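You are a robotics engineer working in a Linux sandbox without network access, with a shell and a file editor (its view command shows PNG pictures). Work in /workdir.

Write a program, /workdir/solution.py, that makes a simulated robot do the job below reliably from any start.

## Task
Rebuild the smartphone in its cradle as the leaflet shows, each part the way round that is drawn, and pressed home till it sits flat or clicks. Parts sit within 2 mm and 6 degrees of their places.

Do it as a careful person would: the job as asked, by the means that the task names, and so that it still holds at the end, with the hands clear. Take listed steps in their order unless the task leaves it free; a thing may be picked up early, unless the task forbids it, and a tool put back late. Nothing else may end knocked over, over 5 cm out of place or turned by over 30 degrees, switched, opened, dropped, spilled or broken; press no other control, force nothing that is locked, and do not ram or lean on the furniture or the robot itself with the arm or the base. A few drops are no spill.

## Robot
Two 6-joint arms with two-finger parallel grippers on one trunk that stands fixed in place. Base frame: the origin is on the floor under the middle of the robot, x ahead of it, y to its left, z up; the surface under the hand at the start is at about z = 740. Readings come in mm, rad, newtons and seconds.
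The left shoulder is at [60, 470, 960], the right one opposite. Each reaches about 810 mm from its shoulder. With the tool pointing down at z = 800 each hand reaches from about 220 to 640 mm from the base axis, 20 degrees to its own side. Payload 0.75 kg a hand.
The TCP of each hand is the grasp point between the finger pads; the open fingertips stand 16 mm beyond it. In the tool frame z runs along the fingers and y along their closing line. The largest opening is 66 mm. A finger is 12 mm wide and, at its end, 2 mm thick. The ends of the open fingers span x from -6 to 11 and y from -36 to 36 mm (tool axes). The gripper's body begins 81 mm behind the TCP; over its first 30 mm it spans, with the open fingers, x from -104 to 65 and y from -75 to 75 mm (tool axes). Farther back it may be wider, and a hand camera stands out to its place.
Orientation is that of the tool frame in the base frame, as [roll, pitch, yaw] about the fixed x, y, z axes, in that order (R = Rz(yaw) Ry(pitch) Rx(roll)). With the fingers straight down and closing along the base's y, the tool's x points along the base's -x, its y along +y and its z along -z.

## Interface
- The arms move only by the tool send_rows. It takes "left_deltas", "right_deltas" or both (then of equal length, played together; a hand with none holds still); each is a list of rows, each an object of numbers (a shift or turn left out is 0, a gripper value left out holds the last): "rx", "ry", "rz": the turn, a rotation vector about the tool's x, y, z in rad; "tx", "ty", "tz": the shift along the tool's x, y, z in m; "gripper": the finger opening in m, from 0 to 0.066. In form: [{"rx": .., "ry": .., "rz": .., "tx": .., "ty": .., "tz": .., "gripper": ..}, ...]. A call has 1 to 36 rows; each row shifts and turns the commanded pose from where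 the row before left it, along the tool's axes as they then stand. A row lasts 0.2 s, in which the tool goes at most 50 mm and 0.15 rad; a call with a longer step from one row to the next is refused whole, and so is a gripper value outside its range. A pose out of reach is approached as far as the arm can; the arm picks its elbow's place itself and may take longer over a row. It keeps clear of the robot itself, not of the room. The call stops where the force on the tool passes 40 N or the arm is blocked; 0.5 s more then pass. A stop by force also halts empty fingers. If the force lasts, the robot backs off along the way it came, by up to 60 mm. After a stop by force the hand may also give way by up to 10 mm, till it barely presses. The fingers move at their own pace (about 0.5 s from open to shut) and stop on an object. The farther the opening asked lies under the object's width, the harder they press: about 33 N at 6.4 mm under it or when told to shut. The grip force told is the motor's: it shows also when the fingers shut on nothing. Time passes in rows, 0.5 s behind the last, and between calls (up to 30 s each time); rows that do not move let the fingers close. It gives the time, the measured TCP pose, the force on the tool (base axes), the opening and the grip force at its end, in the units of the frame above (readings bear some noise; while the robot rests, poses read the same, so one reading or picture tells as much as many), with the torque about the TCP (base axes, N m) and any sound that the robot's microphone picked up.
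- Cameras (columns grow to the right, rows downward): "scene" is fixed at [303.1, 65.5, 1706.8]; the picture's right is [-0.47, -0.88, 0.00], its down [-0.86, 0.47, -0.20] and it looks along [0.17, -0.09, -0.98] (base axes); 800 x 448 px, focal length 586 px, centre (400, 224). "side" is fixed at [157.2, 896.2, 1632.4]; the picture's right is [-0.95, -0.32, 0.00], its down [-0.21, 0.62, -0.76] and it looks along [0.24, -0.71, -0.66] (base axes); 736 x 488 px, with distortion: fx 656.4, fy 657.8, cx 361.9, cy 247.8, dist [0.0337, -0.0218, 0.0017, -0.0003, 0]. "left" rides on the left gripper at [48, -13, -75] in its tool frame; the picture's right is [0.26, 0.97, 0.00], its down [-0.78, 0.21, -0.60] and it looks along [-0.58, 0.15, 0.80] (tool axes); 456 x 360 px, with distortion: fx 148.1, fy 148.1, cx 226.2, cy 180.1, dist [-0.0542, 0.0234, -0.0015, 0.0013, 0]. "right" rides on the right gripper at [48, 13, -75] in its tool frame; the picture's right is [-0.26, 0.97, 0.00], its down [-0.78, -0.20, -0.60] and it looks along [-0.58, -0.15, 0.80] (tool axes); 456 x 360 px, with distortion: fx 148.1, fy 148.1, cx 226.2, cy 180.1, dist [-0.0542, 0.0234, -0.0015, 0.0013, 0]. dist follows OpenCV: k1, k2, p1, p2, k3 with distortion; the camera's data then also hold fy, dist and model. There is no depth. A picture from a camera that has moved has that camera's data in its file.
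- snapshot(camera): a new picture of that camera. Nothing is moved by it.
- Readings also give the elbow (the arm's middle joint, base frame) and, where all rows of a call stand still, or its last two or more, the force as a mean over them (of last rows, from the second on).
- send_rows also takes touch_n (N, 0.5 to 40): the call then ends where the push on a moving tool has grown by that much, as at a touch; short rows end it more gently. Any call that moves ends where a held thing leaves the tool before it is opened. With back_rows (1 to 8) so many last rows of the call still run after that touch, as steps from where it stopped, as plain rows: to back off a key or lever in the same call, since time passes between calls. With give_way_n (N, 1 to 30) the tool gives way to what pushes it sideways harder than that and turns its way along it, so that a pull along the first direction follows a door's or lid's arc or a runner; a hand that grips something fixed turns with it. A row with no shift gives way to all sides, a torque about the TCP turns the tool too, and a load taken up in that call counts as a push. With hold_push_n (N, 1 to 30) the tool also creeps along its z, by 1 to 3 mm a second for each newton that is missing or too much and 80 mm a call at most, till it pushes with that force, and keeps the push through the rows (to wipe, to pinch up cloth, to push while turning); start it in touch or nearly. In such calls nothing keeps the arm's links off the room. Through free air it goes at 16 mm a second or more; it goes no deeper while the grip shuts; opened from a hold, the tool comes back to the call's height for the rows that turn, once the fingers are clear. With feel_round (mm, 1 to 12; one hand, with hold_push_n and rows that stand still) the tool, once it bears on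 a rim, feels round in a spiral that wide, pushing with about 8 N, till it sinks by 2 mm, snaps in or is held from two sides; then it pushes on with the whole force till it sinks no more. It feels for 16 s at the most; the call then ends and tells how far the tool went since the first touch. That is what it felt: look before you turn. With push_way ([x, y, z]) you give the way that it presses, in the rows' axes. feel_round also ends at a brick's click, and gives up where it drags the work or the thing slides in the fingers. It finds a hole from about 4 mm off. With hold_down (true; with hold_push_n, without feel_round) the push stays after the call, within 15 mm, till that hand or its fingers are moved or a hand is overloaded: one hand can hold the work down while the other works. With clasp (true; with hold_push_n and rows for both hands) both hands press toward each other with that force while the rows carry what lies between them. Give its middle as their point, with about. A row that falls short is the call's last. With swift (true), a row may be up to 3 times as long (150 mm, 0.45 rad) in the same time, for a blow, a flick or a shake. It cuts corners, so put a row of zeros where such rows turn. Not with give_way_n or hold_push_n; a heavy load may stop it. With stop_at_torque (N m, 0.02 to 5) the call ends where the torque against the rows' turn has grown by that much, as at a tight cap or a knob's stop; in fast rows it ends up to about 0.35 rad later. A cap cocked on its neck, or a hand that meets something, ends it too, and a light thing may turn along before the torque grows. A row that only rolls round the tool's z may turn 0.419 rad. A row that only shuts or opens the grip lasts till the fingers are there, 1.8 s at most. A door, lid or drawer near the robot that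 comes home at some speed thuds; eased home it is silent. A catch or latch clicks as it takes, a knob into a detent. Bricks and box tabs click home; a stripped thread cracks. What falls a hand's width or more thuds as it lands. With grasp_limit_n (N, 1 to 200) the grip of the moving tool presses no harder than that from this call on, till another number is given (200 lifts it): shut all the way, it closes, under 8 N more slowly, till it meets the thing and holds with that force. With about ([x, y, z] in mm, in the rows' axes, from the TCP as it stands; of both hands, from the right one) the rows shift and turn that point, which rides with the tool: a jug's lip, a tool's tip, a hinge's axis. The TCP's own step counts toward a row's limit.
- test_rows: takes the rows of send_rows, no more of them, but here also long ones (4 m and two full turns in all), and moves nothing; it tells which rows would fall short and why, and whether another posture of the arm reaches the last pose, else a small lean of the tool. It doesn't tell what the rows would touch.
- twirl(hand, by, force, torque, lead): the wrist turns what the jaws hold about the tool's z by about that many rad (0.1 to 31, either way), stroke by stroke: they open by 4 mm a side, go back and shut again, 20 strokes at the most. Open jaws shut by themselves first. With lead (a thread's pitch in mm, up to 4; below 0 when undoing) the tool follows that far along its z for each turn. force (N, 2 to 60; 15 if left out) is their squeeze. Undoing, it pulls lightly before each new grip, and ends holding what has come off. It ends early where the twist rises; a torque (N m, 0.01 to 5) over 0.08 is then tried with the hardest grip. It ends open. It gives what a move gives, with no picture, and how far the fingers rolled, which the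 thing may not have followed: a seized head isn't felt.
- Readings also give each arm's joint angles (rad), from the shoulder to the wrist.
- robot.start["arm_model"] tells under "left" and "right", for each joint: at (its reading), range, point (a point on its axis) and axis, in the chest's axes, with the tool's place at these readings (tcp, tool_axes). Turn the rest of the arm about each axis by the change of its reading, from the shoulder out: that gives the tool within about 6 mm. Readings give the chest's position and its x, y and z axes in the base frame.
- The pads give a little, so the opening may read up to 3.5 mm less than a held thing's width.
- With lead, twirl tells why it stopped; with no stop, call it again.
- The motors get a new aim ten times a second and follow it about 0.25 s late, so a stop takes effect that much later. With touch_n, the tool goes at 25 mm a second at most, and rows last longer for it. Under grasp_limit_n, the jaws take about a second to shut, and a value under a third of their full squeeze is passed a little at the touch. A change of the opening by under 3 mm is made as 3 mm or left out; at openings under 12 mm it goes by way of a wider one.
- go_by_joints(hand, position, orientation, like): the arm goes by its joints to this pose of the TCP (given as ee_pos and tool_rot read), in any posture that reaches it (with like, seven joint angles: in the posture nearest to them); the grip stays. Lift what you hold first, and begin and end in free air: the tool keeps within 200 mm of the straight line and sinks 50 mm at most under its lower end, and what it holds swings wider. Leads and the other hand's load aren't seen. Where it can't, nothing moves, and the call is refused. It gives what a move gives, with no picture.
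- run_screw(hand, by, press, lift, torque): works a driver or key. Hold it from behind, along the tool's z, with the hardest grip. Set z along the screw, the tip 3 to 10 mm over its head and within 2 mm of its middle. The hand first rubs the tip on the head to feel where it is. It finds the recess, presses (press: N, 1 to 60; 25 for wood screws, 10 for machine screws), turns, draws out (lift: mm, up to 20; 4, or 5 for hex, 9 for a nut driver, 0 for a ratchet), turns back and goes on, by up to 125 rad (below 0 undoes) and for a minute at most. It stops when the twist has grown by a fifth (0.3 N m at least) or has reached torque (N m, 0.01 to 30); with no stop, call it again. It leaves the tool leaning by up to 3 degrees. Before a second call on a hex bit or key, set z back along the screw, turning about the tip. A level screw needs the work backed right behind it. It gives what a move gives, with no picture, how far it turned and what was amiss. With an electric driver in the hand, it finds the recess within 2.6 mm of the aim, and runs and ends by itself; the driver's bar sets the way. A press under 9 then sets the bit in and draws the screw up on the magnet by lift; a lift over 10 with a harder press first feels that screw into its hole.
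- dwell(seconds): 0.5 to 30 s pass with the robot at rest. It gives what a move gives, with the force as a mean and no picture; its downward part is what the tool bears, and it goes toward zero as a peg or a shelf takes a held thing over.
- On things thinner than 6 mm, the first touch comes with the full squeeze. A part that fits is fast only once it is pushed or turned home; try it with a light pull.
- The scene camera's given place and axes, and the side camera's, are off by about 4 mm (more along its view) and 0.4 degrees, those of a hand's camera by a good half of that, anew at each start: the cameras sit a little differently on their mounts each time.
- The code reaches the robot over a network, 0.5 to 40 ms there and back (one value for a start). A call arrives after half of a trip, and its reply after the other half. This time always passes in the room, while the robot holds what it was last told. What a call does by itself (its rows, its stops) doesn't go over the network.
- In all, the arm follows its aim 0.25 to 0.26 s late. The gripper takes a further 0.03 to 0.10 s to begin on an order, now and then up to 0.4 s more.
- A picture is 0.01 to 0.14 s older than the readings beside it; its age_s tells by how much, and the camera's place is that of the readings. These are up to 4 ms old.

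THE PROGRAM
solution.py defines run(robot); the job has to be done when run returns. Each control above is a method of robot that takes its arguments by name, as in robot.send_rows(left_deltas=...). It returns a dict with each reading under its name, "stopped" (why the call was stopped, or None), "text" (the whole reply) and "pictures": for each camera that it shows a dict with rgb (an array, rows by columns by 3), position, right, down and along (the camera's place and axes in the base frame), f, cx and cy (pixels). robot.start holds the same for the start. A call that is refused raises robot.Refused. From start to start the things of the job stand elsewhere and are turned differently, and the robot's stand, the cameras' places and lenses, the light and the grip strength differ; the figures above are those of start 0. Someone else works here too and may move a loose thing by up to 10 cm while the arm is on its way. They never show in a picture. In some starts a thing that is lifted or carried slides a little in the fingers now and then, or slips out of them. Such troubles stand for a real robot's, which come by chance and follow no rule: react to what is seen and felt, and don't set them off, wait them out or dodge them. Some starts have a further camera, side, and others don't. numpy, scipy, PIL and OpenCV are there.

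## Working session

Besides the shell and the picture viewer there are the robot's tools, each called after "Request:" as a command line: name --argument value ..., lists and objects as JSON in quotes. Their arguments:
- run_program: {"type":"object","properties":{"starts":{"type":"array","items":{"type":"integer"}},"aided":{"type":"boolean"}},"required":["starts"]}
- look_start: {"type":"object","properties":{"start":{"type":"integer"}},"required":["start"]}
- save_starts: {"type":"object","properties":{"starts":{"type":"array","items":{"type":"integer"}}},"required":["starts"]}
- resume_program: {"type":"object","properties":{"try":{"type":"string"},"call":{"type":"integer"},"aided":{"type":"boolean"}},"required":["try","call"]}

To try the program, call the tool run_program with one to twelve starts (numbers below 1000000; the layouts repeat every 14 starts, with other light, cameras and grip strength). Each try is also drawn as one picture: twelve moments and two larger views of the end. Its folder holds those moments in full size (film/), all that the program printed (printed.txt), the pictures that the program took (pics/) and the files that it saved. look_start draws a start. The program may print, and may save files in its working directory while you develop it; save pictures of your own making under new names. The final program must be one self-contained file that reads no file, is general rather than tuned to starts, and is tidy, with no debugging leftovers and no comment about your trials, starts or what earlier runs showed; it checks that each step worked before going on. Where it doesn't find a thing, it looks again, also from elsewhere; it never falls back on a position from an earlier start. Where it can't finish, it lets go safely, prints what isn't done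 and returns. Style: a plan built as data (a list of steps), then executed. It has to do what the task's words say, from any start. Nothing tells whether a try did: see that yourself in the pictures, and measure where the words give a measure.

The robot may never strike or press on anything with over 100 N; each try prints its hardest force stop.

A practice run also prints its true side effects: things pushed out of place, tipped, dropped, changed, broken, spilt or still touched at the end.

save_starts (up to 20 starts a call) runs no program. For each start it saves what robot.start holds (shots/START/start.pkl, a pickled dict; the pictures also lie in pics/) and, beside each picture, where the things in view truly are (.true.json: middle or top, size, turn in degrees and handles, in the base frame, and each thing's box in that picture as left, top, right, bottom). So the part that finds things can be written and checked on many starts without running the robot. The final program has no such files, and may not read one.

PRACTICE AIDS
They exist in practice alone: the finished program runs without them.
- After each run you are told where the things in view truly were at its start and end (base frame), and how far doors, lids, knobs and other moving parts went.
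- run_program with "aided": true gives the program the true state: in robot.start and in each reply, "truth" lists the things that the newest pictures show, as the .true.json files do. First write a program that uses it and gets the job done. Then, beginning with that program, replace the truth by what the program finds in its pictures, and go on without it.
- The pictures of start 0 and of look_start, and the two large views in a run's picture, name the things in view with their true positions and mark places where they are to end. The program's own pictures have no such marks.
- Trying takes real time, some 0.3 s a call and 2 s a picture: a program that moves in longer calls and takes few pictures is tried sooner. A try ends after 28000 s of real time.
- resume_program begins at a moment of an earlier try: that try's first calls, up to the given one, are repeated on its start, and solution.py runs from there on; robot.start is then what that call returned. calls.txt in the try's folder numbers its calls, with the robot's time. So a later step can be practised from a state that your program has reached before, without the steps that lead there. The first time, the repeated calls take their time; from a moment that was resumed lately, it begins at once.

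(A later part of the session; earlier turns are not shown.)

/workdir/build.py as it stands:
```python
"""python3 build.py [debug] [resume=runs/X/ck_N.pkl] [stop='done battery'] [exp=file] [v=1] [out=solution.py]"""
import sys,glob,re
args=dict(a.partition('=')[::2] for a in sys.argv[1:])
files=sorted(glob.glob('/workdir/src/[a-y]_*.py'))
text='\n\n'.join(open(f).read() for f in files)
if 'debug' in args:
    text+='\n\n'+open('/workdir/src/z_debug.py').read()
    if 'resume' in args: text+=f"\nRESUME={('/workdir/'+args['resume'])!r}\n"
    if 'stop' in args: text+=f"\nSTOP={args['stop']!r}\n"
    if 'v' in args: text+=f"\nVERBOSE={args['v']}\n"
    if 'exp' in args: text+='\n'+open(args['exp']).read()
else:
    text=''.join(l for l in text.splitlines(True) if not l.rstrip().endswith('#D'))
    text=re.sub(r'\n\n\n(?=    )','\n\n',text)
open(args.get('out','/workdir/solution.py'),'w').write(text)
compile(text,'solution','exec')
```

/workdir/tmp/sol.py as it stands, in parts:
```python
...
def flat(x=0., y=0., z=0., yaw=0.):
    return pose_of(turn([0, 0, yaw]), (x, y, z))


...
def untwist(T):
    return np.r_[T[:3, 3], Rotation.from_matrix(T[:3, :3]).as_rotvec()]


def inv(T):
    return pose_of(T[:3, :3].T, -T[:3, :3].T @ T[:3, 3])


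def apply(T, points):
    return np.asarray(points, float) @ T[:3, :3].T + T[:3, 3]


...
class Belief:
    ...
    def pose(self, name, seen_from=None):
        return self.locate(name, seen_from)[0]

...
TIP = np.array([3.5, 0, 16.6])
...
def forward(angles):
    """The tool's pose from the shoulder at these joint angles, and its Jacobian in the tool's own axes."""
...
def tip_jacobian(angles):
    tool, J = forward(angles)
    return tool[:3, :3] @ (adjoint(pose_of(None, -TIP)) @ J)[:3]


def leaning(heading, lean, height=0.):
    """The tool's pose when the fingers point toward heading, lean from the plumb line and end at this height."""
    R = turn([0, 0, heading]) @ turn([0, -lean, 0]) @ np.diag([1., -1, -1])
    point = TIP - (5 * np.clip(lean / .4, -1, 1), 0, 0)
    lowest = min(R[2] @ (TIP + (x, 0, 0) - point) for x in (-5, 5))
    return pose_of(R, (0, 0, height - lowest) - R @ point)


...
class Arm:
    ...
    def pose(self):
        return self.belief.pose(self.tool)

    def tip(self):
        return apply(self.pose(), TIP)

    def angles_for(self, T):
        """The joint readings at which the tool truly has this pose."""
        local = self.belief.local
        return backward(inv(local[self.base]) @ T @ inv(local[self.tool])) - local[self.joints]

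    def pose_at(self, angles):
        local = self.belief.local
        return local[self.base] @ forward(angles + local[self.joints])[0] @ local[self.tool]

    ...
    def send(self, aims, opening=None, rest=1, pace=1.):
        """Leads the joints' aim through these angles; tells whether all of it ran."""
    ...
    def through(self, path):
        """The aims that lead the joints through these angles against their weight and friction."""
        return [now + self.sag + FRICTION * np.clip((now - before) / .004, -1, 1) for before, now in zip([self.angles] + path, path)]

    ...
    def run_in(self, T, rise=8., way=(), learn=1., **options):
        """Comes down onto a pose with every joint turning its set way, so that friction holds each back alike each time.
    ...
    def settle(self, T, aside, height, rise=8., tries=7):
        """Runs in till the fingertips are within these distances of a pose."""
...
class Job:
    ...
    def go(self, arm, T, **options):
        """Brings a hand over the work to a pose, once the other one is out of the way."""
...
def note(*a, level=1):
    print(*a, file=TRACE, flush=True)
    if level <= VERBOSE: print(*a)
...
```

View /workdir/start0/pics/000_scene.png

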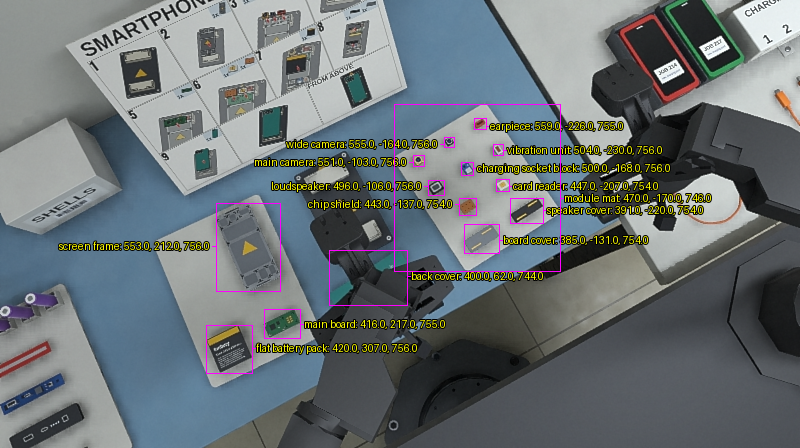

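```bash
cd /workdir && ls runs | tail -30; ls runs/024_start14 | head -80; cat tmp/spy.py; cat dev/offline.py; cat tmp/o7.py; python3 -c "
import json
d=json.load(open('shots/14/pics/000_scene.true.json'))
print(type(d))
for t in (d if isinstance(d,list) else d.get('things',d)): print(t)
" | cut -c1-260
```

```text
005_start14
006_start14
007_start14
008_start14
009_start14
010_start14
011_start14
012_start14
013_start14
014_start14
015_start14
016_start14
017_start14
018_start14
019_start14
020_start14
021_start12
021_start18
021_start19
021_start3
021_start5
021_start9
022_start12
022_start19
022_start3
022_start9
023_start14
024_start14
025_start14
026_start14
calls.txt
ck_205.pkl
ck_223.pkl
ck_234.pkl
ck_245.pkl
ck_262.pkl
ck_273.pkl
ck_283.pkl
ck_301.pkl
ck_312.pkl
ck_324.pkl
ck_340.pkl
ck_350.pkl
ck_384.pkl
ck_401.pkl
ck_408.pkl
ck_443.pkl
ck_458.pkl
ck_468.pkl
ck_479.pkl
ck_497.pkl
ck_508.pkl
ck_520.pkl
ck_546.pkl
ck_554.pkl
ck_565.pkl
ck_589.pkl
ck_602.pkl
ck_633.pkl
ck_656.pkl
ck_668.pkl
film
film.png
fits0.png
fits1.png
fits2.png
fits3.png
log.pkl
pics
printed.txt
solution.py
trace.txt
def told(job, *names, camera='left'):
    h = job.robot.snapshot(camera=camera).get("heard")
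    if h: note("SNAPSHOT HEARD", h, level=0)
    return '; '.join(f"{t['name'][:7]} {[int(c) for c in t['centre']]} y{t['yaw']:.0f} t{t['tilt']} {[int(c) for c in t['foot_top_z']]}" for t in job.robot.truth if t['name'].startswith(names))
def spy_on(job, arm, *names):
    call = arm.call
    def spy(rows, **k):
        r = call(rows, **k)
        note(len(rows), 'F', arm.force.round(), 'tip', (apply(inv(job.belief.pose('screen frame')), arm.tip())).round(1), 'o', arm.opening, 'C' if arm.clicked else '', told(job, *names, camera=arm.hand), level=0)
        return r
    arm.call = spy
import sys,os,subprocess
subprocess.run('python3 /workdir/build.py debug out=/workdir/tmp/sol.py v=0',shell=True,check=True)
sys.path.insert(0,'/workdir/tmp')
import sol; from sol import *
class FakeArm:
    def __init__(s,l): s.hand=l['cam']; s.tool=s.hand+' tool'; s.camera=s.hand+' camera'; s.opening=l['opening']; s.blur=l['blur']
def scene(l,drop=(),cam=spread(.5,.5,.003,.003)):
    b=Belief(); arm=FakeArm(l)
    b.put(arm.camera,None,l['world'],cam); b.put(arm.tool,arm.camera,l['poses'][arm.tool],spread(.01,.01,1e-4,1e-4))
    for n,T in l['poses'].items():
        if n in SHAPES and n not in drop:
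            p=l['parents'][n]; p=p if p in SHAPES or p==arm.tool else None
            b.put(n,p,inv(l['poses'][p])@T if p else l['world']@T,spread(.3,.2,.003,.003))
    return Sight(None,b),arm,Picture(l['pic'],arm.blur)
import sys; sys.path.insert(0,'dev'); sys.path.insert(0,'tmp')
from offline import *
import dbg
def plan_view(l,x0,x1,y0,y1,z,res=.1,host='screen frame'):
    T=l['poses'][host]
    xs=np.arange(x1,x0,-res); ys=np.arange(y1,y0,-res); Y,X=np.meshgrid(ys,xs)
    c,_=Picture(l['pic']).sample(apply(T,np.c_[X.ravel(),Y.ravel(),np.full(X.size,z)]),1)
    im=np.ascontiguousarray(np.clip(1.3*c@np.linalg.inv(RGB_TO_YCC).T,0,255).reshape(*X.shape,3)[...,::-1].astype(np.uint8))
    for n,p in PARTS.items():
        if p.host==host and p.rim>0:
            r=rect(*p.size[:2],*p.seat[:2])
            for q in r: cv2.circle(im,(int((ys[0]-q[1])/res),int((xs[0]-q[0])/res)),1,(255,0,255),-1)
    return im
if __name__=='__main__':
    L=pickle.load(open(f'runs/{sys.argv[1]}/log.pkl','rb'))
    cv2.imwrite('tmp/a.png',dbg.sheet([dbg.label(plan_view(L[i],*eval(sys.argv[3])),i) for i in eval(sys.argv[2])],1500))
<class 'dict'>
{'name': 'screen frame', 'centre': [553.0, 212.0, 756.0], 'size': [60.0, 136.0, 7.0], 'yaw': -92.0, 'tilt': 0, 'foot_top_z': [753.0, 760.0], 'box': [363, 204, 449, 227]}
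{'name': 'earpiece', 'centre': [559.0, -226.0, 755.0], 'size': [18.0, 10.0, 5.0], 'yaw': -86.0, 'tilt': 0, 'foot_top_z': [753.0, 758.0], 'box': [572, 333, 590, 346]}
{'name': 'loudspeaker', 'centre': [496.0, -106.0, 756.0], 'size': [22.0, 18.0, 5.0], 'yaw': -86.0, 'tilt': 0, 'foot_top_z': [753.0, 758.0], 'box': [463, 296, 485, 310]}
{'name': 'vibration unit', 'centre': [504.0, -230.0, 756.0], 'size': [11.0, 16.0, 5.0], 'yaw': -86.0, 'tilt': 0, 'foot_top_z': [753.0, 758.0], 'box': [532, 346, 551, 358]}
{'name': 'main board', 'centre': [416.0, 217.0, 755.0], 'size': [53.0, 24.0, 4.0], 'yaw': -92.0, 'tilt': 0, 'foot_top_z': [753.0, 757.0], 'box': [316, 220, 339, 234]}
{'name': 'flat battery pack', 'centre': [420.0, 307.0, 756.0], 'size': [53.0, 56.0, 5.0], 'yaw': -92.0, 'tilt': 0, 'foot_top_z': [753.0, 758.0], 'box': [294, 201, 333, 217]}
{'name': 'main camera', 'centre': [551.0, -102.0, 756.0], 'size': [14.0, 14.0, 7.0], 'yaw': -86.0, 'tilt': 0, 'foot_top_z': [753.0, 760.0], 'box': [502, 287, 518, 298]}
{'name': 'wide camera', 'centre': [555.0, -164.0, 756.0], 'size': [12.0, 12.0, 6.0], 'yaw': -86.0, 'tilt': 0, 'foot_top_z': [753.0, 759.0], 'box': [536, 309, 550, 319]}
{'name': 'charging socket block', 'centre': [500.0, -168.0, 756.0], 'size': [14.0, 18.0, 5.0], 'yaw': -86.0, 'tilt': 0, 'foot_top_z': [753.0, 758.0], 'box': [495, 319, 515, 332]}
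{'name': 'chip shield', 'centre': [443.0, -137.0, 754.0], 'size': [24.0, 18.0, 3.0], 'yaw': -86.0, 'tilt': 0, 'foot_top_z': [753.0, 756.0], 'box': [435, 317, 459, 332]}
{'name': 'card reader', 'centre': [447.0, -207.0, 754.0], 'size': [17.0, 14.0, 3.0], 'yaw': -86.0, 'tilt': 0, 'foot_top_z': [753.0, 756.0], 'box': [473, 348, 493, 361]}
{'name': 'board cover', 'centre': [385.0, -131.0, 754.0], 'size': [55.0, 24.0, 2.0], 'yaw': -86.0, 'tilt': 0, 'foot_top_z': [753.0, 754.0], 'box': [379, 320, 420, 348]}
{'name': 'speaker cover', 'centre': [391.0, -220.0, 754.0], 'size': [55.0, 18.0, 2.0], 'yaw': -86.0, 'tilt': 0, 'foot_top_z': [753.0, 754.0], 'box': [421, 359, 465, 393]}
{'name': 'back cover', 'centre': [399.0, 62.0, 744.0], 'size': [60.0, 136.0, 9.0], 'yaw': 5.0, 'tilt': 0, 'foot_top_z': [740.0, 749.0], 'box': [314, 249, 392, 299]}
{'name': 'module mat', 'centre': [470.0, -170.0, 746.0], 'size': [190.0, 230.0, 13.0], 'yaw': -86.0, 'tilt': 0, 'foot_top_z': [740.0, 753.0], 'box': [356, 286, 619, 424]}
{'name': 'wide plug', 'centre': [355.0, -458.0, 744.0], 'size': [17.0, 9.0, 39.0], 'yaw': -90.0, 'tilt': 90, 'foot_top_z': [740.0, 749.0]}
```

```bash
cd /workdir && grep -E "^(LEG|CK|PRESSED)|INSPECT|push|shut|room|down|drag|ease|NEWS" runs/024_start14/trace.txt | sed -n '/done loudspeaker\|done vibration/,$p' | cut -c1-200 | tail -130
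```

```text
PRESSED loudspeaker False
CK 312 done loudspeaker t=476 truth [488.0, 61.0, 765.0] yaw -90.0 tilt 0 [762.0, 767.0]
LEG main board left cost 0.5 heading 0 lean 36 tilt [0. 0.] None
   shut [-0.3   1.94  0.18] width 52.3 of 53
CK 324 held main board t=494 truth [416.0, 215.0, 785.0] yaw -92.0 tilt 3 [781.0, 788.0]
   down [  2.33  -1.81   1.08 -23.9  -48.64   4.51] corner [ 2.24 -1.88 -0.14]
   drag [ -0.79   1.3    1.15 -30.14 -54.03   1.94] corner [-0.8   1.25 -0.3 ] F [ 7.8 -7.  -3.7]
   ease [ -0.48   1.19   1.65 -30.26 -56.82   2.82] corner [-0.52  1.13  0.17] F [ 4.5 -5.1 -0.9]
   room 10
   INSPECT main board [ 0.18  0.11 -1.67 13.23 10.3  -1.59] [0.12 0.08 0.22 8.12 8.38 3.83]
   INSPECT main board [ 0.05  0.11 -1.48 16.27 15.22 -1.38] [0.09 0.08 0.17 5.53 7.61 3.01]
CK 340 placed main board t=516 truth [571.0, 46.0, 764.0] yaw -90.0 tilt 0 [762.0, 766.0]
   push 6 [-0.6   0.39 -0.48] F [-3.3  4.5 10.6] aim1 1.031 False
   push 11 [-0.31  0.13 -0.42] F [ 0.7  0.8 18. ] aim1 1.048 False
   push 16 [ 0.35 -1.03 -0.03] F [ 3.2 -1.4 22.1] aim1 1.064 False
   push 22 [ 0.43 -1.37 -0.02] F [10.  -7.  29.3] aim1 1.084 False
PRESSED main board False
CK 350 done main board t=528 truth [571.0, 45.0, 764.0] yaw -90.0 tilt 0 [762.0, 766.0]
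LEG card reader right cost 0.0 heading 0 lean 28 tilt None [400.   -40.   740.01   0.  ]
   shut [-0.04  0.42 -0.87] width 15.8 of 17
   room 10
LEG card reader left cost 3.5 heading 0 lean 36 tilt [0. 0.] None
   shut [-0.36 -0.16 -0.51] width 15.8 of 17
CK 384 held card reader t=579 truth [392.0, -37.0, 763.0] yaw -90.0 tilt 1 [762.0, 765.0]
   down [  1.46  -1.52   0.57 -67.15 -80.61   1.54] corner [ 1.5  -1.57 -0.57]
   drag [ -0.32   1.29   0.67 -73.61 -86.25   0.09] corner [-0.27  1.24 -0.56] F [ 15.7 -14.   -4.7]
   ease [ -0.12   0.74   0.92 -78.93 -86.28   2.73] corner [-0.09  0.67 -0.36] F [ 4.4 -4.5 -0.5]
   room 10
   INSPECT card reader [ 0.34  0.21  0.86 -8.67  3.27 20.11] [ 0.2   0.13  0.36 27.01 18.15 14.73]
   INSPECT card reader [ 0.07  0.26  1.29  6.1   5.55 22.43] [ 0.13  0.12  0.24 16.45 16.32 11.14]
CK 401 placed card reader t=602 truth [571.0, 32.0, 767.0] yaw -88.0 tilt 0 [766.0, 769.0]
NEWS 608.9 ['heard: snap']
   push 6 [-0.96 -1.32  0.73] F [-0.2  3.6 10.8] aim1 1.021 True
PRESSED card reader True
CK 408 done card reader t=611 truth [572.0, 31.0, 766.0] yaw -89.0 tilt 0 [764.0, 767.0]
LEG chip shield right cost 0.0 heading 0 lean 28 tilt None [400.   -40.   740.01   0.  ]
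   shut [ 0.   -0.47  0.06] width 22.8 of 24
   room 10
LEG chip shield left cost 0.0 heading 0 lean 28 tilt [0. 0.] None
   shut [-1.05  2.54 -0.84] width 22.8 of 24
CK 443 held chip shield t=664 truth [395.0, -42.0, 763.0] yaw -91.0 tilt 1 [762.0, 765.0]
   down [  2.15  -2.     1.19 -48.   -61.96   0.38] corner [ 2.19 -2.03  0.06]
   drag [ -1.77   3.09  -0.94 -48.35 -61.01   4.9 ] corner [-1.79  3.01 -2.06] F [ 11.7 -10.9  -2.5]
   ease [ -1.34   3.08  -0.81 -48.4  -63.01   4.87] corner [-1.36  3.01 -1.95] F [-0.4  0.2 -1.9]
   room 10
   INSPECT chip shield [ -0.05  -0.71   0.92 -14.36 -39.07  -1.9 ] [ 0.13  0.11  0.28 20.33 16.28  8.68]
   INSPECT chip shield [ -0.17  -0.76   1.17 -22.38 -32.09  -5.74] [ 0.11  0.1   0.23 12.52 14.78  7.26]
CK 458 placed chip shield t=683 truth [571.0, 56.0, 767.0] yaw -90.0 tilt 0 [766.0, 769.0]
   push 6 [-0.04 -0.3   0.8 ] F [-3.4  3.5  9.9] aim1 1.041 False
NEWS 694.5 ['heard: snap']
   push 11 [ 0.47 -1.13  2.14] F [ 1.8  0.2 13. ] aim1 1.058 True
PRESSED chip shield True
CK 468 done chip shield t=696 truth [571.0, 56.0, 766.0] yaw -92.0 tilt 0 [764.0, 767.0]
LEG battery left cost 0.0 heading 0 lean 28 tilt [0. 0.] None
   shut [ 0.44  0.25 -0.42] width 52.3 of 53
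CK 479 held battery t=712 truth [421.0, 306.0, 785.0] yaw -92.0 tilt 1 [782.0, 789.0]
   down [  2.6   -3.67   1.89 -23.77 -25.15  -3.23] corner [ 2.7  -3.6   0.56]
   down [  2.68  -1.46   1.57 -21.88 -25.3   -2.33] corner [ 2.76 -1.41  0.28]
   drag [ -0.24   1.47   1.09 -29.32 -29.24   0.61] corner [-0.23  1.43 -0.5 ] F [ 13.6 -12.8  -3.7]
   ease [ -0.06   0.96   0.44 -32.93 -31.07  -4.31] corner [ 0.08  1.05 -1.3 ] F [ 8.4 -8.7 -0.6]
   room 10
   INSPECT battery [-0.18  0.06 -0.49  7.16 11.51 -3.02] [0.1  0.07 0.19 5.12 3.83 2.45]
   INSPECT battery [-0.24  0.06 -0.43  3.97 11.96 -4.45] [0.08 0.07 0.16 3.83 3.63 2.13]
CK 497 placed battery t=737 truth [528.0, 46.0, 765.0] yaw -90.0 tilt 0 [762.0, 767.0]
   push 6 [ 0.02  0.76 -0.48] F [-1.4  3.4  8.5] aim1 0.940 False
   push 11 [-0.09  0.42 -0.24] F [ 4.2 -3.5 14.1] aim1 0.956 False
   push 16 [-0.13 -0.13 -0.09] F [ 0.4  1.1 20.3] aim1 0.972 False
   push 22 [-0.06 -0.56 -0.19] F [ 8.8 -5.9 27.1] aim1 0.991 False
PRESSED battery False
CK 508 done battery t=751 truth [529.0, 45.0, 765.0] yaw -90.0 tilt 0 [762.0, 767.0]
LEG board cover left cost 6.5 heading -90 lean 36 tilt [6. 0.] None
   shut [-0.64  0.53 -0.3 ] width 22.8 of 24
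CK 520 held board cover t=774 truth [386.0, -133.0, 776.0] yaw -87.0 tilt 1 [775.0, 777.0]
   down [   1.21   -1.87    0.64   -7.25 -103.27   -4.66] corner [ 1.41 -1.82 -0.79]
   down [   0.36   -1.44    2.04   -0.86 -107.41   -4.88] corner [ 0.57 -1.38  0.73]
   down [   1.62   -0.78    2.2     0.75 -113.48    2.89] corner [ 1.61 -0.81  0.86]
   down [   0.56   -1.66    1.69   -5.55 -107.04    4.32] corner [ 0.52 -1.72  0.25]
   down [   0.2    -0.89    2.13   -2.57 -104.93    0.43] corner [ 0.26 -0.9   0.81]
   down [   0.85   -1.09    1.96   -5.58 -107.13    2.31] corner [ 0.87 -1.12  0.52]
   room 10
   INSPECT board cover [ 0.58 -2.54  0.09 -2.12 -5.47  3.  ] [0.1  0.09 0.19 7.07 6.84 3.62]
   INSPECT board cover [ 0.53 -2.59  0.18  1.88 -3.86  4.69] [0.08 0.08 0.17 5.56 6.53 2.93]
CK 546 placed board cover t=816 truth [573.0, 43.0, 770.0] yaw -90.0 tilt 0 [769.0, 770.0]
   push 6 [ 0.63 -0.6   0.3 ] F [-4.3  4.3 10.5] aim1 1.024 False
NEWS 824.6 ['heard: snap']
   push 11 [ 1.03 -1.23  1.38] F [ 0.3  1.4 14.4] aim1 1.040 True
PRESSED board cover True
CK 554 done board cover t=827 truth [572.0, 45.0, 768.0] yaw -80.0 tilt 0 [768.0, 769.0]
LEG speaker cover right cost 2.5 heading 90 lean 36 tilt [0. 0.] None
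   shut [-0.77 -0.16 -0.63] width 14.9 of 18
NEWS 849.9 ['stopped in row 4 (right hand): the held thing left the tool; the commanded pose is now the measured one']
CK 565 held speaker cover t=850 truth [389.0, -189.0, 747.0] yaw 174.0 tilt 0 [746.0, 747.0]
   down [-0.61 -0.43  0.63  5.22  1.62 -0.6 ] corner [-0.62 -0.42  0.5 ]
   down [ 1.23  0.9   0.82  0.56 -0.28 -0.24] corner [1.22 0.9  0.8 ]
   down [ 0.62 -1.1   0.79  1.43 -6.35 -1.1 ] corner [ 0.59 -1.09  0.69]
   down [ 1.79 -0.27  0.59  2.43 -5.48 -3.73] corner [ 1.68 -0.24  0.48]
   down [ 0.67  0.59  0.9   1.45 -1.64 -6.61] corner [0.49 0.65 0.85]
   down [-0.21  1.2   0.91  4.55 -1.21 -0.37] corner [-0.22  1.21  0.78]
   room 10
   INSPECT speaker cover [ 0.42 -0.62 -0.12 -7.95  0.15 16.04] [ 0.27  0.44  0.74 49.63 55.86 14.41]
   INSPECT speaker cover [ 0.42 -0.62 -0.12 -7.98  0.14 16.06] [ 0.27  0.44  0.74 49.63 55.86 14.41]
CK 589 placed speaker cover t=891 truth [389.0, -189.0, 747.0] yaw 174.0 tilt 0 [746.0, 747.0]
   push 6 [ 1.06 -0.2   0.83] F [0.9 0.  7.8] aim1 1.007 False
   push 11 [1.49 0.2  1.03] F [ 1.8  0.9 12.3] aim1 1.023 False
   push 16 [1.91 0.46 1.19] F [ 5.5  7.7 18.4] aim1 1.040 False
   push 22 [2.95 1.47 1.38] F [ 5.5  5.8 24.2] aim1 1.060 False
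PRESSED speaker cover False
CK 602 done speaker cover t=908 truth [389.0, -189.0, 747.0] yaw 174.0 tilt 0 [746.0, 747.0]
LEG back cover right cost 0.0 heading 0 lean 28 tilt None [380.     0.   740.01   0.  ]
   shut [-1.52 -0.8   0.02] width 58.8 of 60
   room 10
LEG back cover left cost 0.0 heading 0 lean 28 tilt [0. 0.] None
   shut [-0.93  0.13 -0.08] width 58.8 of 60
CK 633 held back cover t=968 truth [374.0, 2.0, 770.0] yaw -90.0 tilt 0 [766.0, 775.0]
   down [  0.7    0.22   3.75 -22.75 -14.72   0.96] corner [0.68 0.13 2.07]
   down [  0.19   0.53   3.84 -19.93 -13.79  -4.64] corner [0.34 0.83 2.3 ]
   down [ -0.14   0.48   3.54 -24.39 -12.35   0.04] corner [-0.13  0.45  1.97]
   down [ -0.43   0.65   3.75 -25.31 -13.12   0.51] corner [-0.44  0.59  2.1 ]
   drag [  1.11  -0.9    3.49 -32.29 -12.11   5.97] corner [ 0.95 -1.34  1.7 ] F [-11.4  12.5   4.3]
   ease [  1.32  -0.71   3.39 -32.32 -13.05   5.93] corner [ 1.15 -1.14  1.54] F [ 6.5 -6.9 -0.3]
   room 10
   INSPECT back cover [ -0.02  -0.14   1.54 -78.3  -11.6   -4.23] [0.1  0.07 0.14 5.03 2.63 1.33]
   INSPECT back cover [  0.01  -0.17   1.58 -80.86 -11.27  -4.31] [0.09 0.06 0.12 3.89 2.34 1.18]
CK 656 placed back cover t=999 truth [540.0, 46.0, 770.0] yaw -90.0 tilt 6 [762.0, 778.0]
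   push 6 [-0.53 -2.15 -0.17] F [-4.5  5.   9.2] aim1 0.948 False
   push 11 [-0.62 -2.37  0.07] F [ 4.8 -4.2 15. ] aim1 0.964 False
   push 16 [-0.66 -2.69  0.05] F [ 1.2  0.  21.9] aim1 0.980 False
   push 22 [-0.18 -3.49 -0.14] F [ 7.6 -5.2 26.2] aim1 0.999 False
PRESSED back cover False
CK 668 done back cover t=1014 truth [540.0, 47.0, 770.0] yaw -89.0 tilt 6 [762.0, 778.0]
```

```bash
cd /workdir && cat runs/025_start14/printed.txt | cut -c1-220 | tail -40; cat runs/026_start14/printed.txt | cut -c1-220 | tail -40; ls start0 start0/pics; ls dev tmp
```

```text
5 F [-7.  7.  3.] tip [37.  -4.3 15.3] o 0.0  earpiec [597, 26, 765] y-102 t7 [762, 769]; board c [572, 42, 770] y-89 t0 [769, 770]
2 F [-5.  6.  4.] tip [37.  -4.3 15. ] o 0.0  earpiec [597, 26, 765] y-102 t7 [762, 769]; board c [572, 42, 770] y-90 t0 [769, 770]
2 F [-6.  7.  8.] tip [37.1 -4.3 14.8] o 0.0  earpiec [597, 26, 765] y-102 t7 [762, 769]; board c [572, 42, 769] y-89 t0 [769, 770]
2 F [ 1.  0. 10.] tip [37.  -4.2 14.7] o 0.0  earpiec [597, 26, 765] y-102 t7 [762, 769]; board c [572, 42, 769] y-90 t0 [769, 770]
2 F [ 4. -4. 11.] tip [36.9 -4.2 14.7] o 0.0  earpiec [597, 26, 765] y-102 t7 [762, 769]; board c [572, 42, 769] y-90 t0 [769, 770]
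2 F [-3.  3. 15.] tip [36.5 -4.1 14.4] o 0.0  earpiec [597, 26, 765] y-102 t7 [762, 769]; board c [571, 42, 769] y-90 t0 [768, 770]
2 F [ 2. -0. 17.] tip [35.  -3.2 12.8] o 0.0  earpiec [596, 26, 765] y-102 t7 [762, 769]; board c [570, 43, 767] y-90 t1 [766, 768]
2 F [-3.  4. 19.] tip [34.9 -3.1 12.8] o 0.0  earpiec [596, 26, 765] y-102 t7 [762, 769]; board c [570, 43, 767] y-90 t1 [766, 769]
2 F [-3.  2.  3.] tip [37.7 -6.6 14.4] o 0.0  earpiec [597, 26, 765] y-102 t7 [762, 769]; board c [572, 41, 768] y-90 t0 [767, 769]
4 F [ 9. -9. -4.] tip [38.  -7.3 29.6] o 0.0  earpiec [597, 26, 765] y-102 t7 [762, 769]; board c [572, 41, 768] y-90 t0 [767, 769]
3 F [ 1.  1. -1.] tip [38.9 -7.  30.4] o 66.0  earpiec [597, 26, 765] y-102 t7 [762, 769]; board c [572, 41, 768] y-90 t0 [767, 769]
   see l main board      like 0.00 sup 0.00 shift [0. 0. 0.] [0. 0. 0.] chi 0.0 blur 0.55
   OFFSET board cover [ 0.31 -3.65 -0.87  9.22 -0.16 -2.72]
10 F [-10.  11.   2.] tip [38.5 -4.6 20.8] o 66.0  earpiec [597, 26, 765] y-102 t7 [762, 769]; board c [572, 41, 768] y-90 t0 [767, 769]
5 F [-7.  8.  2.] tip [35.7 -3.3 11.9] o 66.0  earpiec [597, 26, 765] y-102 t7 [762, 769]; board c [572, 41, 768] y-90 t0 [767, 769]
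5 F [-4.  4.  1.] tip [37.  -4.7  9.2] o 66.0  earpiec [597, 26, 765] y-102 t7 [762, 769]; board c [572, 41, 768] y-90 t0 [767, 769]
5 F [-11.  12.   4.] tip [36.1 -2.7 11.1] o 66.0  earpiec [597, 26, 765] y-102 t7 [762, 769]; board c [572, 41, 768] y-90 t0 [767, 769]
5 F [-11.  11.   2.] tip [36.  -3.9 11.3] o 66.0  earpiec [597, 26, 765] y-102 t7 [762, 769]; board c [572, 41, 768] y-90 t0 [767, 769]
4 F [ 3. -2.  2.] tip [37.4 -5.1 11.9] o 54.0  earpiec [597, 26, 765] y-102 t7 [762, 769]; board c [573, 41, 769] y-91 t1 [768, 770]
3 F [  9. -10.  -3.] tip [34.7 -4.7 11.6] o 54.0  earpiec [597, 26, 765] y-102 t7 [762, 769]; board c [571, 41, 769] y-94 t1 [768, 770]
torque [0.04, -0.04, 0.09]
3 F [ 10. -11.  -5.] tip [33.7 -3.6 11.4] o 54.0  earpiec [597, 26, 765] y-102 t7 [762, 769]; board c [570, 42, 769] y-98 t1 [768, 770]
torque [0.05, 0.02, 0.09]
3 F [-1.  2.  1.] tip [34.7 -2.8 11.4] o 66.0  earpiec [597, 26, 765] y-102 t7 [762, 769]; board c [571, 43, 768] y-98 t0 [767, 769]
4 F [-2.  3.  1.] tip [34.6 -3.5 11.1] o 54.0  earpiec [597, 26, 765] y-102 t7 [762, 769]; board c [570, 42, 768] y-98 t0 [767, 769]
NEWS 854.5 ['heard: pop']
3 F [  9. -10.  -4.] tip [38.8 -8.1 18.2] o 54.0  earpiec [597, 25, 765] y-102 t7 [762, 769]; board c [575, 38, 775] y-99 t2 [774, 777]
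NEWS 855.6 ['heard: snap']
3 F [ 3. -3. -3.] tip [ 43.8 -10.9  32.6] o 54.0 C earpiec [597, 25, 765] y-102 t7 [762, 769]; board c [580, 35, 790] y-99 t3 [788, 791]
3 F [ 3. -2. -4.] tip [ 52.4 -15.9  51.6] o 54.0 C earpiec [597, 25, 765] y-102 t7 [762, 769]; board c [588, 30, 808] y-100 t6 [806, 811]
3 F [-2.  1. -4.] tip [ 59.  -23.   73.9] o 54.0 C earpiec [597, 25, 765] y-102 t7 [762, 769]; board c [594, 23, 831] y-101 t9 [827, 834]
3 F [ 1. -1. -3.] tip [ 59.1 -22.9  74.4] o 66.0 C earpiec [597, 26, 765] y-103 t7 [762, 769]; board c [595, -21, 744] y-156 t9 [740, 748]
END calls 603 pictures 1 cpu 1
   OFFSET board cover [  0.08  -0.25  -0.46   8.3    2.21 172.82]
NEWS 835.1 ['left hand out of reach, approached as far as the arm can: row 4 (row 4: joint 2 at its end (1 is at the shoulder); short by 5.0 mm and 0.0 rad)']
4 F [ 5. -4. -2.] tip [ 50.9 -12.3  79.3] o 0.0  main bo [572, 45, 764] y-90 t0 [762, 766]; board c [572, 45, 768] y-80 t0 [768, 769]
5 F [-11.   9.  13.] tip [36.7 -1.5 13.6] o 0.0  main bo [572, 45, 764] y-90 t0 [762, 766]; board c [572, 45, 768] y-80 t0 [768, 769]
torque [0.17, 0.03, 0.1]
3 F [ 1. -4. 11.] tip [37.7 -2.6 13.4] o 0.0  main bo [572, 45, 764] y-90 t0 [762, 766]; board c [572, 45, 768] y-80 t0 [767, 769]
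torque [0.06, -0.02, 0.13]
3 F [ 2. -6.  8.] tip [ 32.7 -13.9  14.7] o 65.3  main bo [571, 45, 764] y-90 t0 [762, 766]; board c [572, 46, 768] y-80 t0 [768, 769]
4 F [-9.  8. 12.] tip [41.9  4.6 13.4] o 0.0  main bo [572, 45, 764] y-90 t0 [762, 766]; board c [572, 45, 768] y-80 t0 [768, 769]
3 F [ 1. -3. 13.] tip [43.1  3.6 13.5] o 0.0  main bo [572, 45, 764] y-90 t0 [762, 766]; board c [572, 45, 768] y-80 t0 [768, 769]
3 F [ 2. -3. 10.] tip [43.5  3.3 13.5] o 0.0  main bo [572, 45, 764] y-90 t0 [762, 766]; board c [572, 45, 768] y-80 t0 [768, 769]
3 F [-4.  2. 10.] tip [43.5  3.2 13.5] o 0.0  main bo [572, 45, 764] y-90 t0 [762, 766]; board c [572, 45, 768] y-80 t0 [768, 769]
3 F [-4.  5.  6.] tip [44.1  2.9 13.9] o 0.0  main bo [572, 45, 764] y-90 t0 [762, 766]; board c [572, 45, 768] y-80 t0 [768, 769]
3 F [-3.  3.  3.] tip [44.7  1.7 13.8] o 0.0  main bo [572, 45, 764] y-90 t0 [762, 766]; board c [572, 45, 768] y-80 t0 [768, 769]
3 F [ 6. -5. -1.] tip [45.6  0.3 14.1] o 0.0  main bo [572, 45, 764] y-90 t0 [762, 766]; board c [572, 45, 768] y-80 t0 [768, 769]
END calls 586 pictures 1 cpu 1
start0:
pics

start0/pics:
000_left.json
000_left.png
000_right.json
000_right.png
000_scene.json
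000_scene.png
000_side.json
000_side.png
dev:
__pycache__
arm0.py
base.py
cam.py
cell.py
core.py
dbg.py
geo.py
kin.py
model.py
offline.py
plot.py
skills.py
vis.py

tmp:
PG.pkl
a.png
b.png
c.png
e1.py
e2.py
e3.py
e4.py
f1.py
f2.pkl
f2.py
f3.pkl
f3.py
f4.py
f5.py
g0.py
g1.py
g2.py
g3.py
k1.pkl
k1.py
k2.py
k3.py
mont.py
o1.py
o2.py
o3.py
o4.py
o5.py
o6.py
o7.py
o8.py
p1.py
p2.py
p3.py
p4.py
part_bcov.png
part_ear.png
part_loud.png
part_main.png
part_reader.png
part_scov.png
part_shield.png
part_sock.png
part_vib.png
part_wide.png
reach.py
sol.py
spy.py
t1.py
t2.py
t3.py
t4.py
v.py
v2.py
```

```bash
cd /workdir
cat > tmp/e5.py <<'E'
def staged(arm, T, rise, stages, wr=1., rest=1):
    goal = arm.angles_for(T)
    J, wrist = tip_jacobian(goal), wr * np.array([.016 * np.sign(goal[3]), .016, .012])
    run = np.r_[np.linalg.solve(J[:, :3], (0, 0, -rise) - J[:, 3:] @ wrist), wrist]
    arm.send(arm.through([goal - share * run for share in (1, (1 + stages[0]) / 2, stages[0])]), rest=rest)
    trail = []
    for before, share in zip(stages, stages[1:]):
        Jq = forward(arm.angles + arm.belief.local[arm.joints])[1]
        miss = np.linalg.solve(Jq, untwist(inv(arm.pose()) @ arm.pose_at(goal - before * run)))
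        if before == stages[0]: arm.sag = arm.sag + .5 * miss
        trail.append((miss * 1e3).round(1))
        arm.send([arm.aim + (before - share) * run + miss], rest=rest)
    note('   run', (run * 1e3).round(), trail, apply(T, TIP) - arm.tip(), level=2)
    return apply(T, TIP) - arm.tip()
def experiment(job):
    arm = job.arms[0]; rng = np.random.default_rng(0)
    for spot in ((570, 45), (490, 45)):
        T0 = flat(*spot, 800) @ leaning(0, np.radians(36 if spot[0] > 500 else 28))
        job.go(arm, T0); arm.settle(T0, .1, .1, tries=3)
        for tag, f in (('plain', lambda T: arm.run_in(T, learn=.5)), ('2', lambda T: staged(arm, T, 8, (.4, 0))), ('3', lambda T: staged(arm, T, 8, (.5, .2, 0))),
                       ('3 wr2', lambda T: staged(arm, T, 8, (.5, .2, 0), 2.))):
            t = arm.time; M = []; C = []
            for i in range(9):
                T = flat(*rng.normal(0, 1, 3)) @ T0
                M.append(f(T)); p = arm.tip()
                if i % 3 == 0:
                    if i % 2: arm.send([arm.angles + arm.sag], rest=3)
                    else: arm.send([arm.aim], rest=3)
                    C.append(arm.tip() - p)
            note(spot, tag, 'mean', np.mean(M, 0), 'std', np.std(M, 0), 'creep', np.array(C).round(1).tolist(), 'dt %.0f' % (arm.time - t), level=0)
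E
python3 build.py debug resume=runs/024_start14/ck_508.pkl exp=tmp/e5.py v=0
```

```text
(no output)
```

Request:
resume_program --try "024_start14" --call 508 --aided true

```text
start 14: the program ran to its end; ended at 978 s after 194 calls; force stops 0; side effects: none; picture: runs/027_start14/film.png
truly, at the start (base frame, mm): screen frame middle [553.0, 212.0, 756.0], turned -92.0 degrees; earpiece middle [559.0, -226.0, 755.0], turned -86.0 degrees; loudspeaker middle [496.0, -106.0, 756.0], turned -86.0 degrees; vibration unit middle [504.0, -230.0, 756.0], turned -86.0 degrees; main board middle [416.0, 217.0, 755.0], turned -92.0 degrees; flat battery pack middle [420.0, 307.0, 756.0], turned -92.0 degrees; main camera middle [551.0, -102.0, 756.0], turned -86.0 degrees; wide camera middle [555.0, -164.0, 756.0], turned -86.0 degrees; charging socket block middle [500.0, -168.0, 756.0], turned -86.0 degrees; chip shield middle [443.0, -137.0, 754.0], turned -86.0 degrees; card reader middle [447.0, -207.0, 754.0], turned -86.0 degrees; board cover middle [385.0, -131.0, 754.0], turned -86.0 degrees; speaker cover middle [391.0, -220.0, 754.0], turned -86.0 degrees; back cover middle [399.0, 62.0, 744.0], turned 5.0 degrees; module mat middle [470.0, -170.0, 746.0], turned -86.0 degrees; wide plug middle [355.0, -458.0, 744.0], turned -90.0 degrees
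truly, at the end (base frame, mm): screen frame middle [540.0, 45.0, 761.0], turned -90.0 degrees; earpiece middle [597.0, 26.0, 765.0], turned -102.0 degrees; loudspeaker middle [489.0, 61.0, 765.0], turned -90.0 degrees; vibration unit middle [488.0, 24.0, 765.0], turned -90.0 degrees; main board middle [572.0, 45.0, 764.0], turned -90.0 degrees; flat battery pack middle [529.0, 45.0, 765.0], turned -90.0 degrees; main camera middle [594.0, 65.0, 766.0], turned -90.0 degrees; wide camera middle [595.0, 48.0, 765.0], turned -89.0 degrees; charging socket block middle [488.0, 40.0, 765.0], turned -89.0 degrees; chip shield middle [572.0, 57.0, 766.0], turned -92.0 degrees; card reader middle [572.0, 31.0, 766.0], turned -89.0 degrees; board cover middle [385.0, -131.0, 754.0], turned -86.0 degrees; speaker cover middle [391.0, -220.0, 754.0], turned -86.0 degrees; back cover middle [399.0, 62.0, 744.0], turned 5.0 degrees; wide plug middle [355.0, -458.0, 744.0], turned -90.0 degrees; wide parts mat middle [503.0, 259.0, 746.0], turned -92.0 degrees
(570, 45) plain mean [-0.14 -0.04  0.23] std [0.68 0.82 0.46] creep [[-0.0, -0.1, 0.0], [-0.3, -0.1, -0.6], [0.1, -0.2, -0.0]] dt 18
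(570, 45) 2 mean [-0.56 -0.03 -1.02] std [0.69 0.78 1.63] creep [[-0.0, -0.2, 0.1], [-0.4, -0.6, -0.1], [-0.1, 0.0, -0.2]] dt 24
(570, 45) 3 mean [-0.72 -0.26 -1.13] std [0.45 0.88 1.  ] creep [[0.0, -0.1, -0.1], [-0.4, -0.2, -0.9], [0.1, -0.2, -0.1]] dt 33
(570, 45) 3 wr2 mean [-0.11  0.64 -0.93] std [1.08 1.14 2.  ] creep [[-0.3, 0.7, -0.2], [-0.4, 0.4, -1.7], [-0.1, -0.1, -0.3]] dt 32
(490, 45) plain mean [ 0.22 -0.11  0.19] std [0.65 0.73 0.77] creep [[0.1, -0.2, -0.0], [-0.1, 0.2, -1.3], [-0.0, -0.1, -0.0]] dt 18
(490, 45) 2 mean [-0.53 -0.57 -0.63] std [0.84 0.96 0.56] creep [[0.1, -0.1, 0.0], [-0.0, -0.3, -0.2], [0.1, -0.2, 0.1]] dt 24
(490, 45) 3 mean [-1.03  0.1  -1.06] std [0.78 1.19 1.39] creep [[-0.0, -0.1, -0.1], [-0.4, -0.2, -1.9], [-0.1, 0.0, -0.3]] dt 32
(490, 45) 3 wr2 mean [-0.29  0.37 -0.84] std [0.93 0.56 1.06] creep [[-0.1, -0.1, -0.2], [0.0, -1.0, -0.1], [0.1, -0.1, 0.0]] dt 32
END calls 702 pictures 0 cpu 1
```

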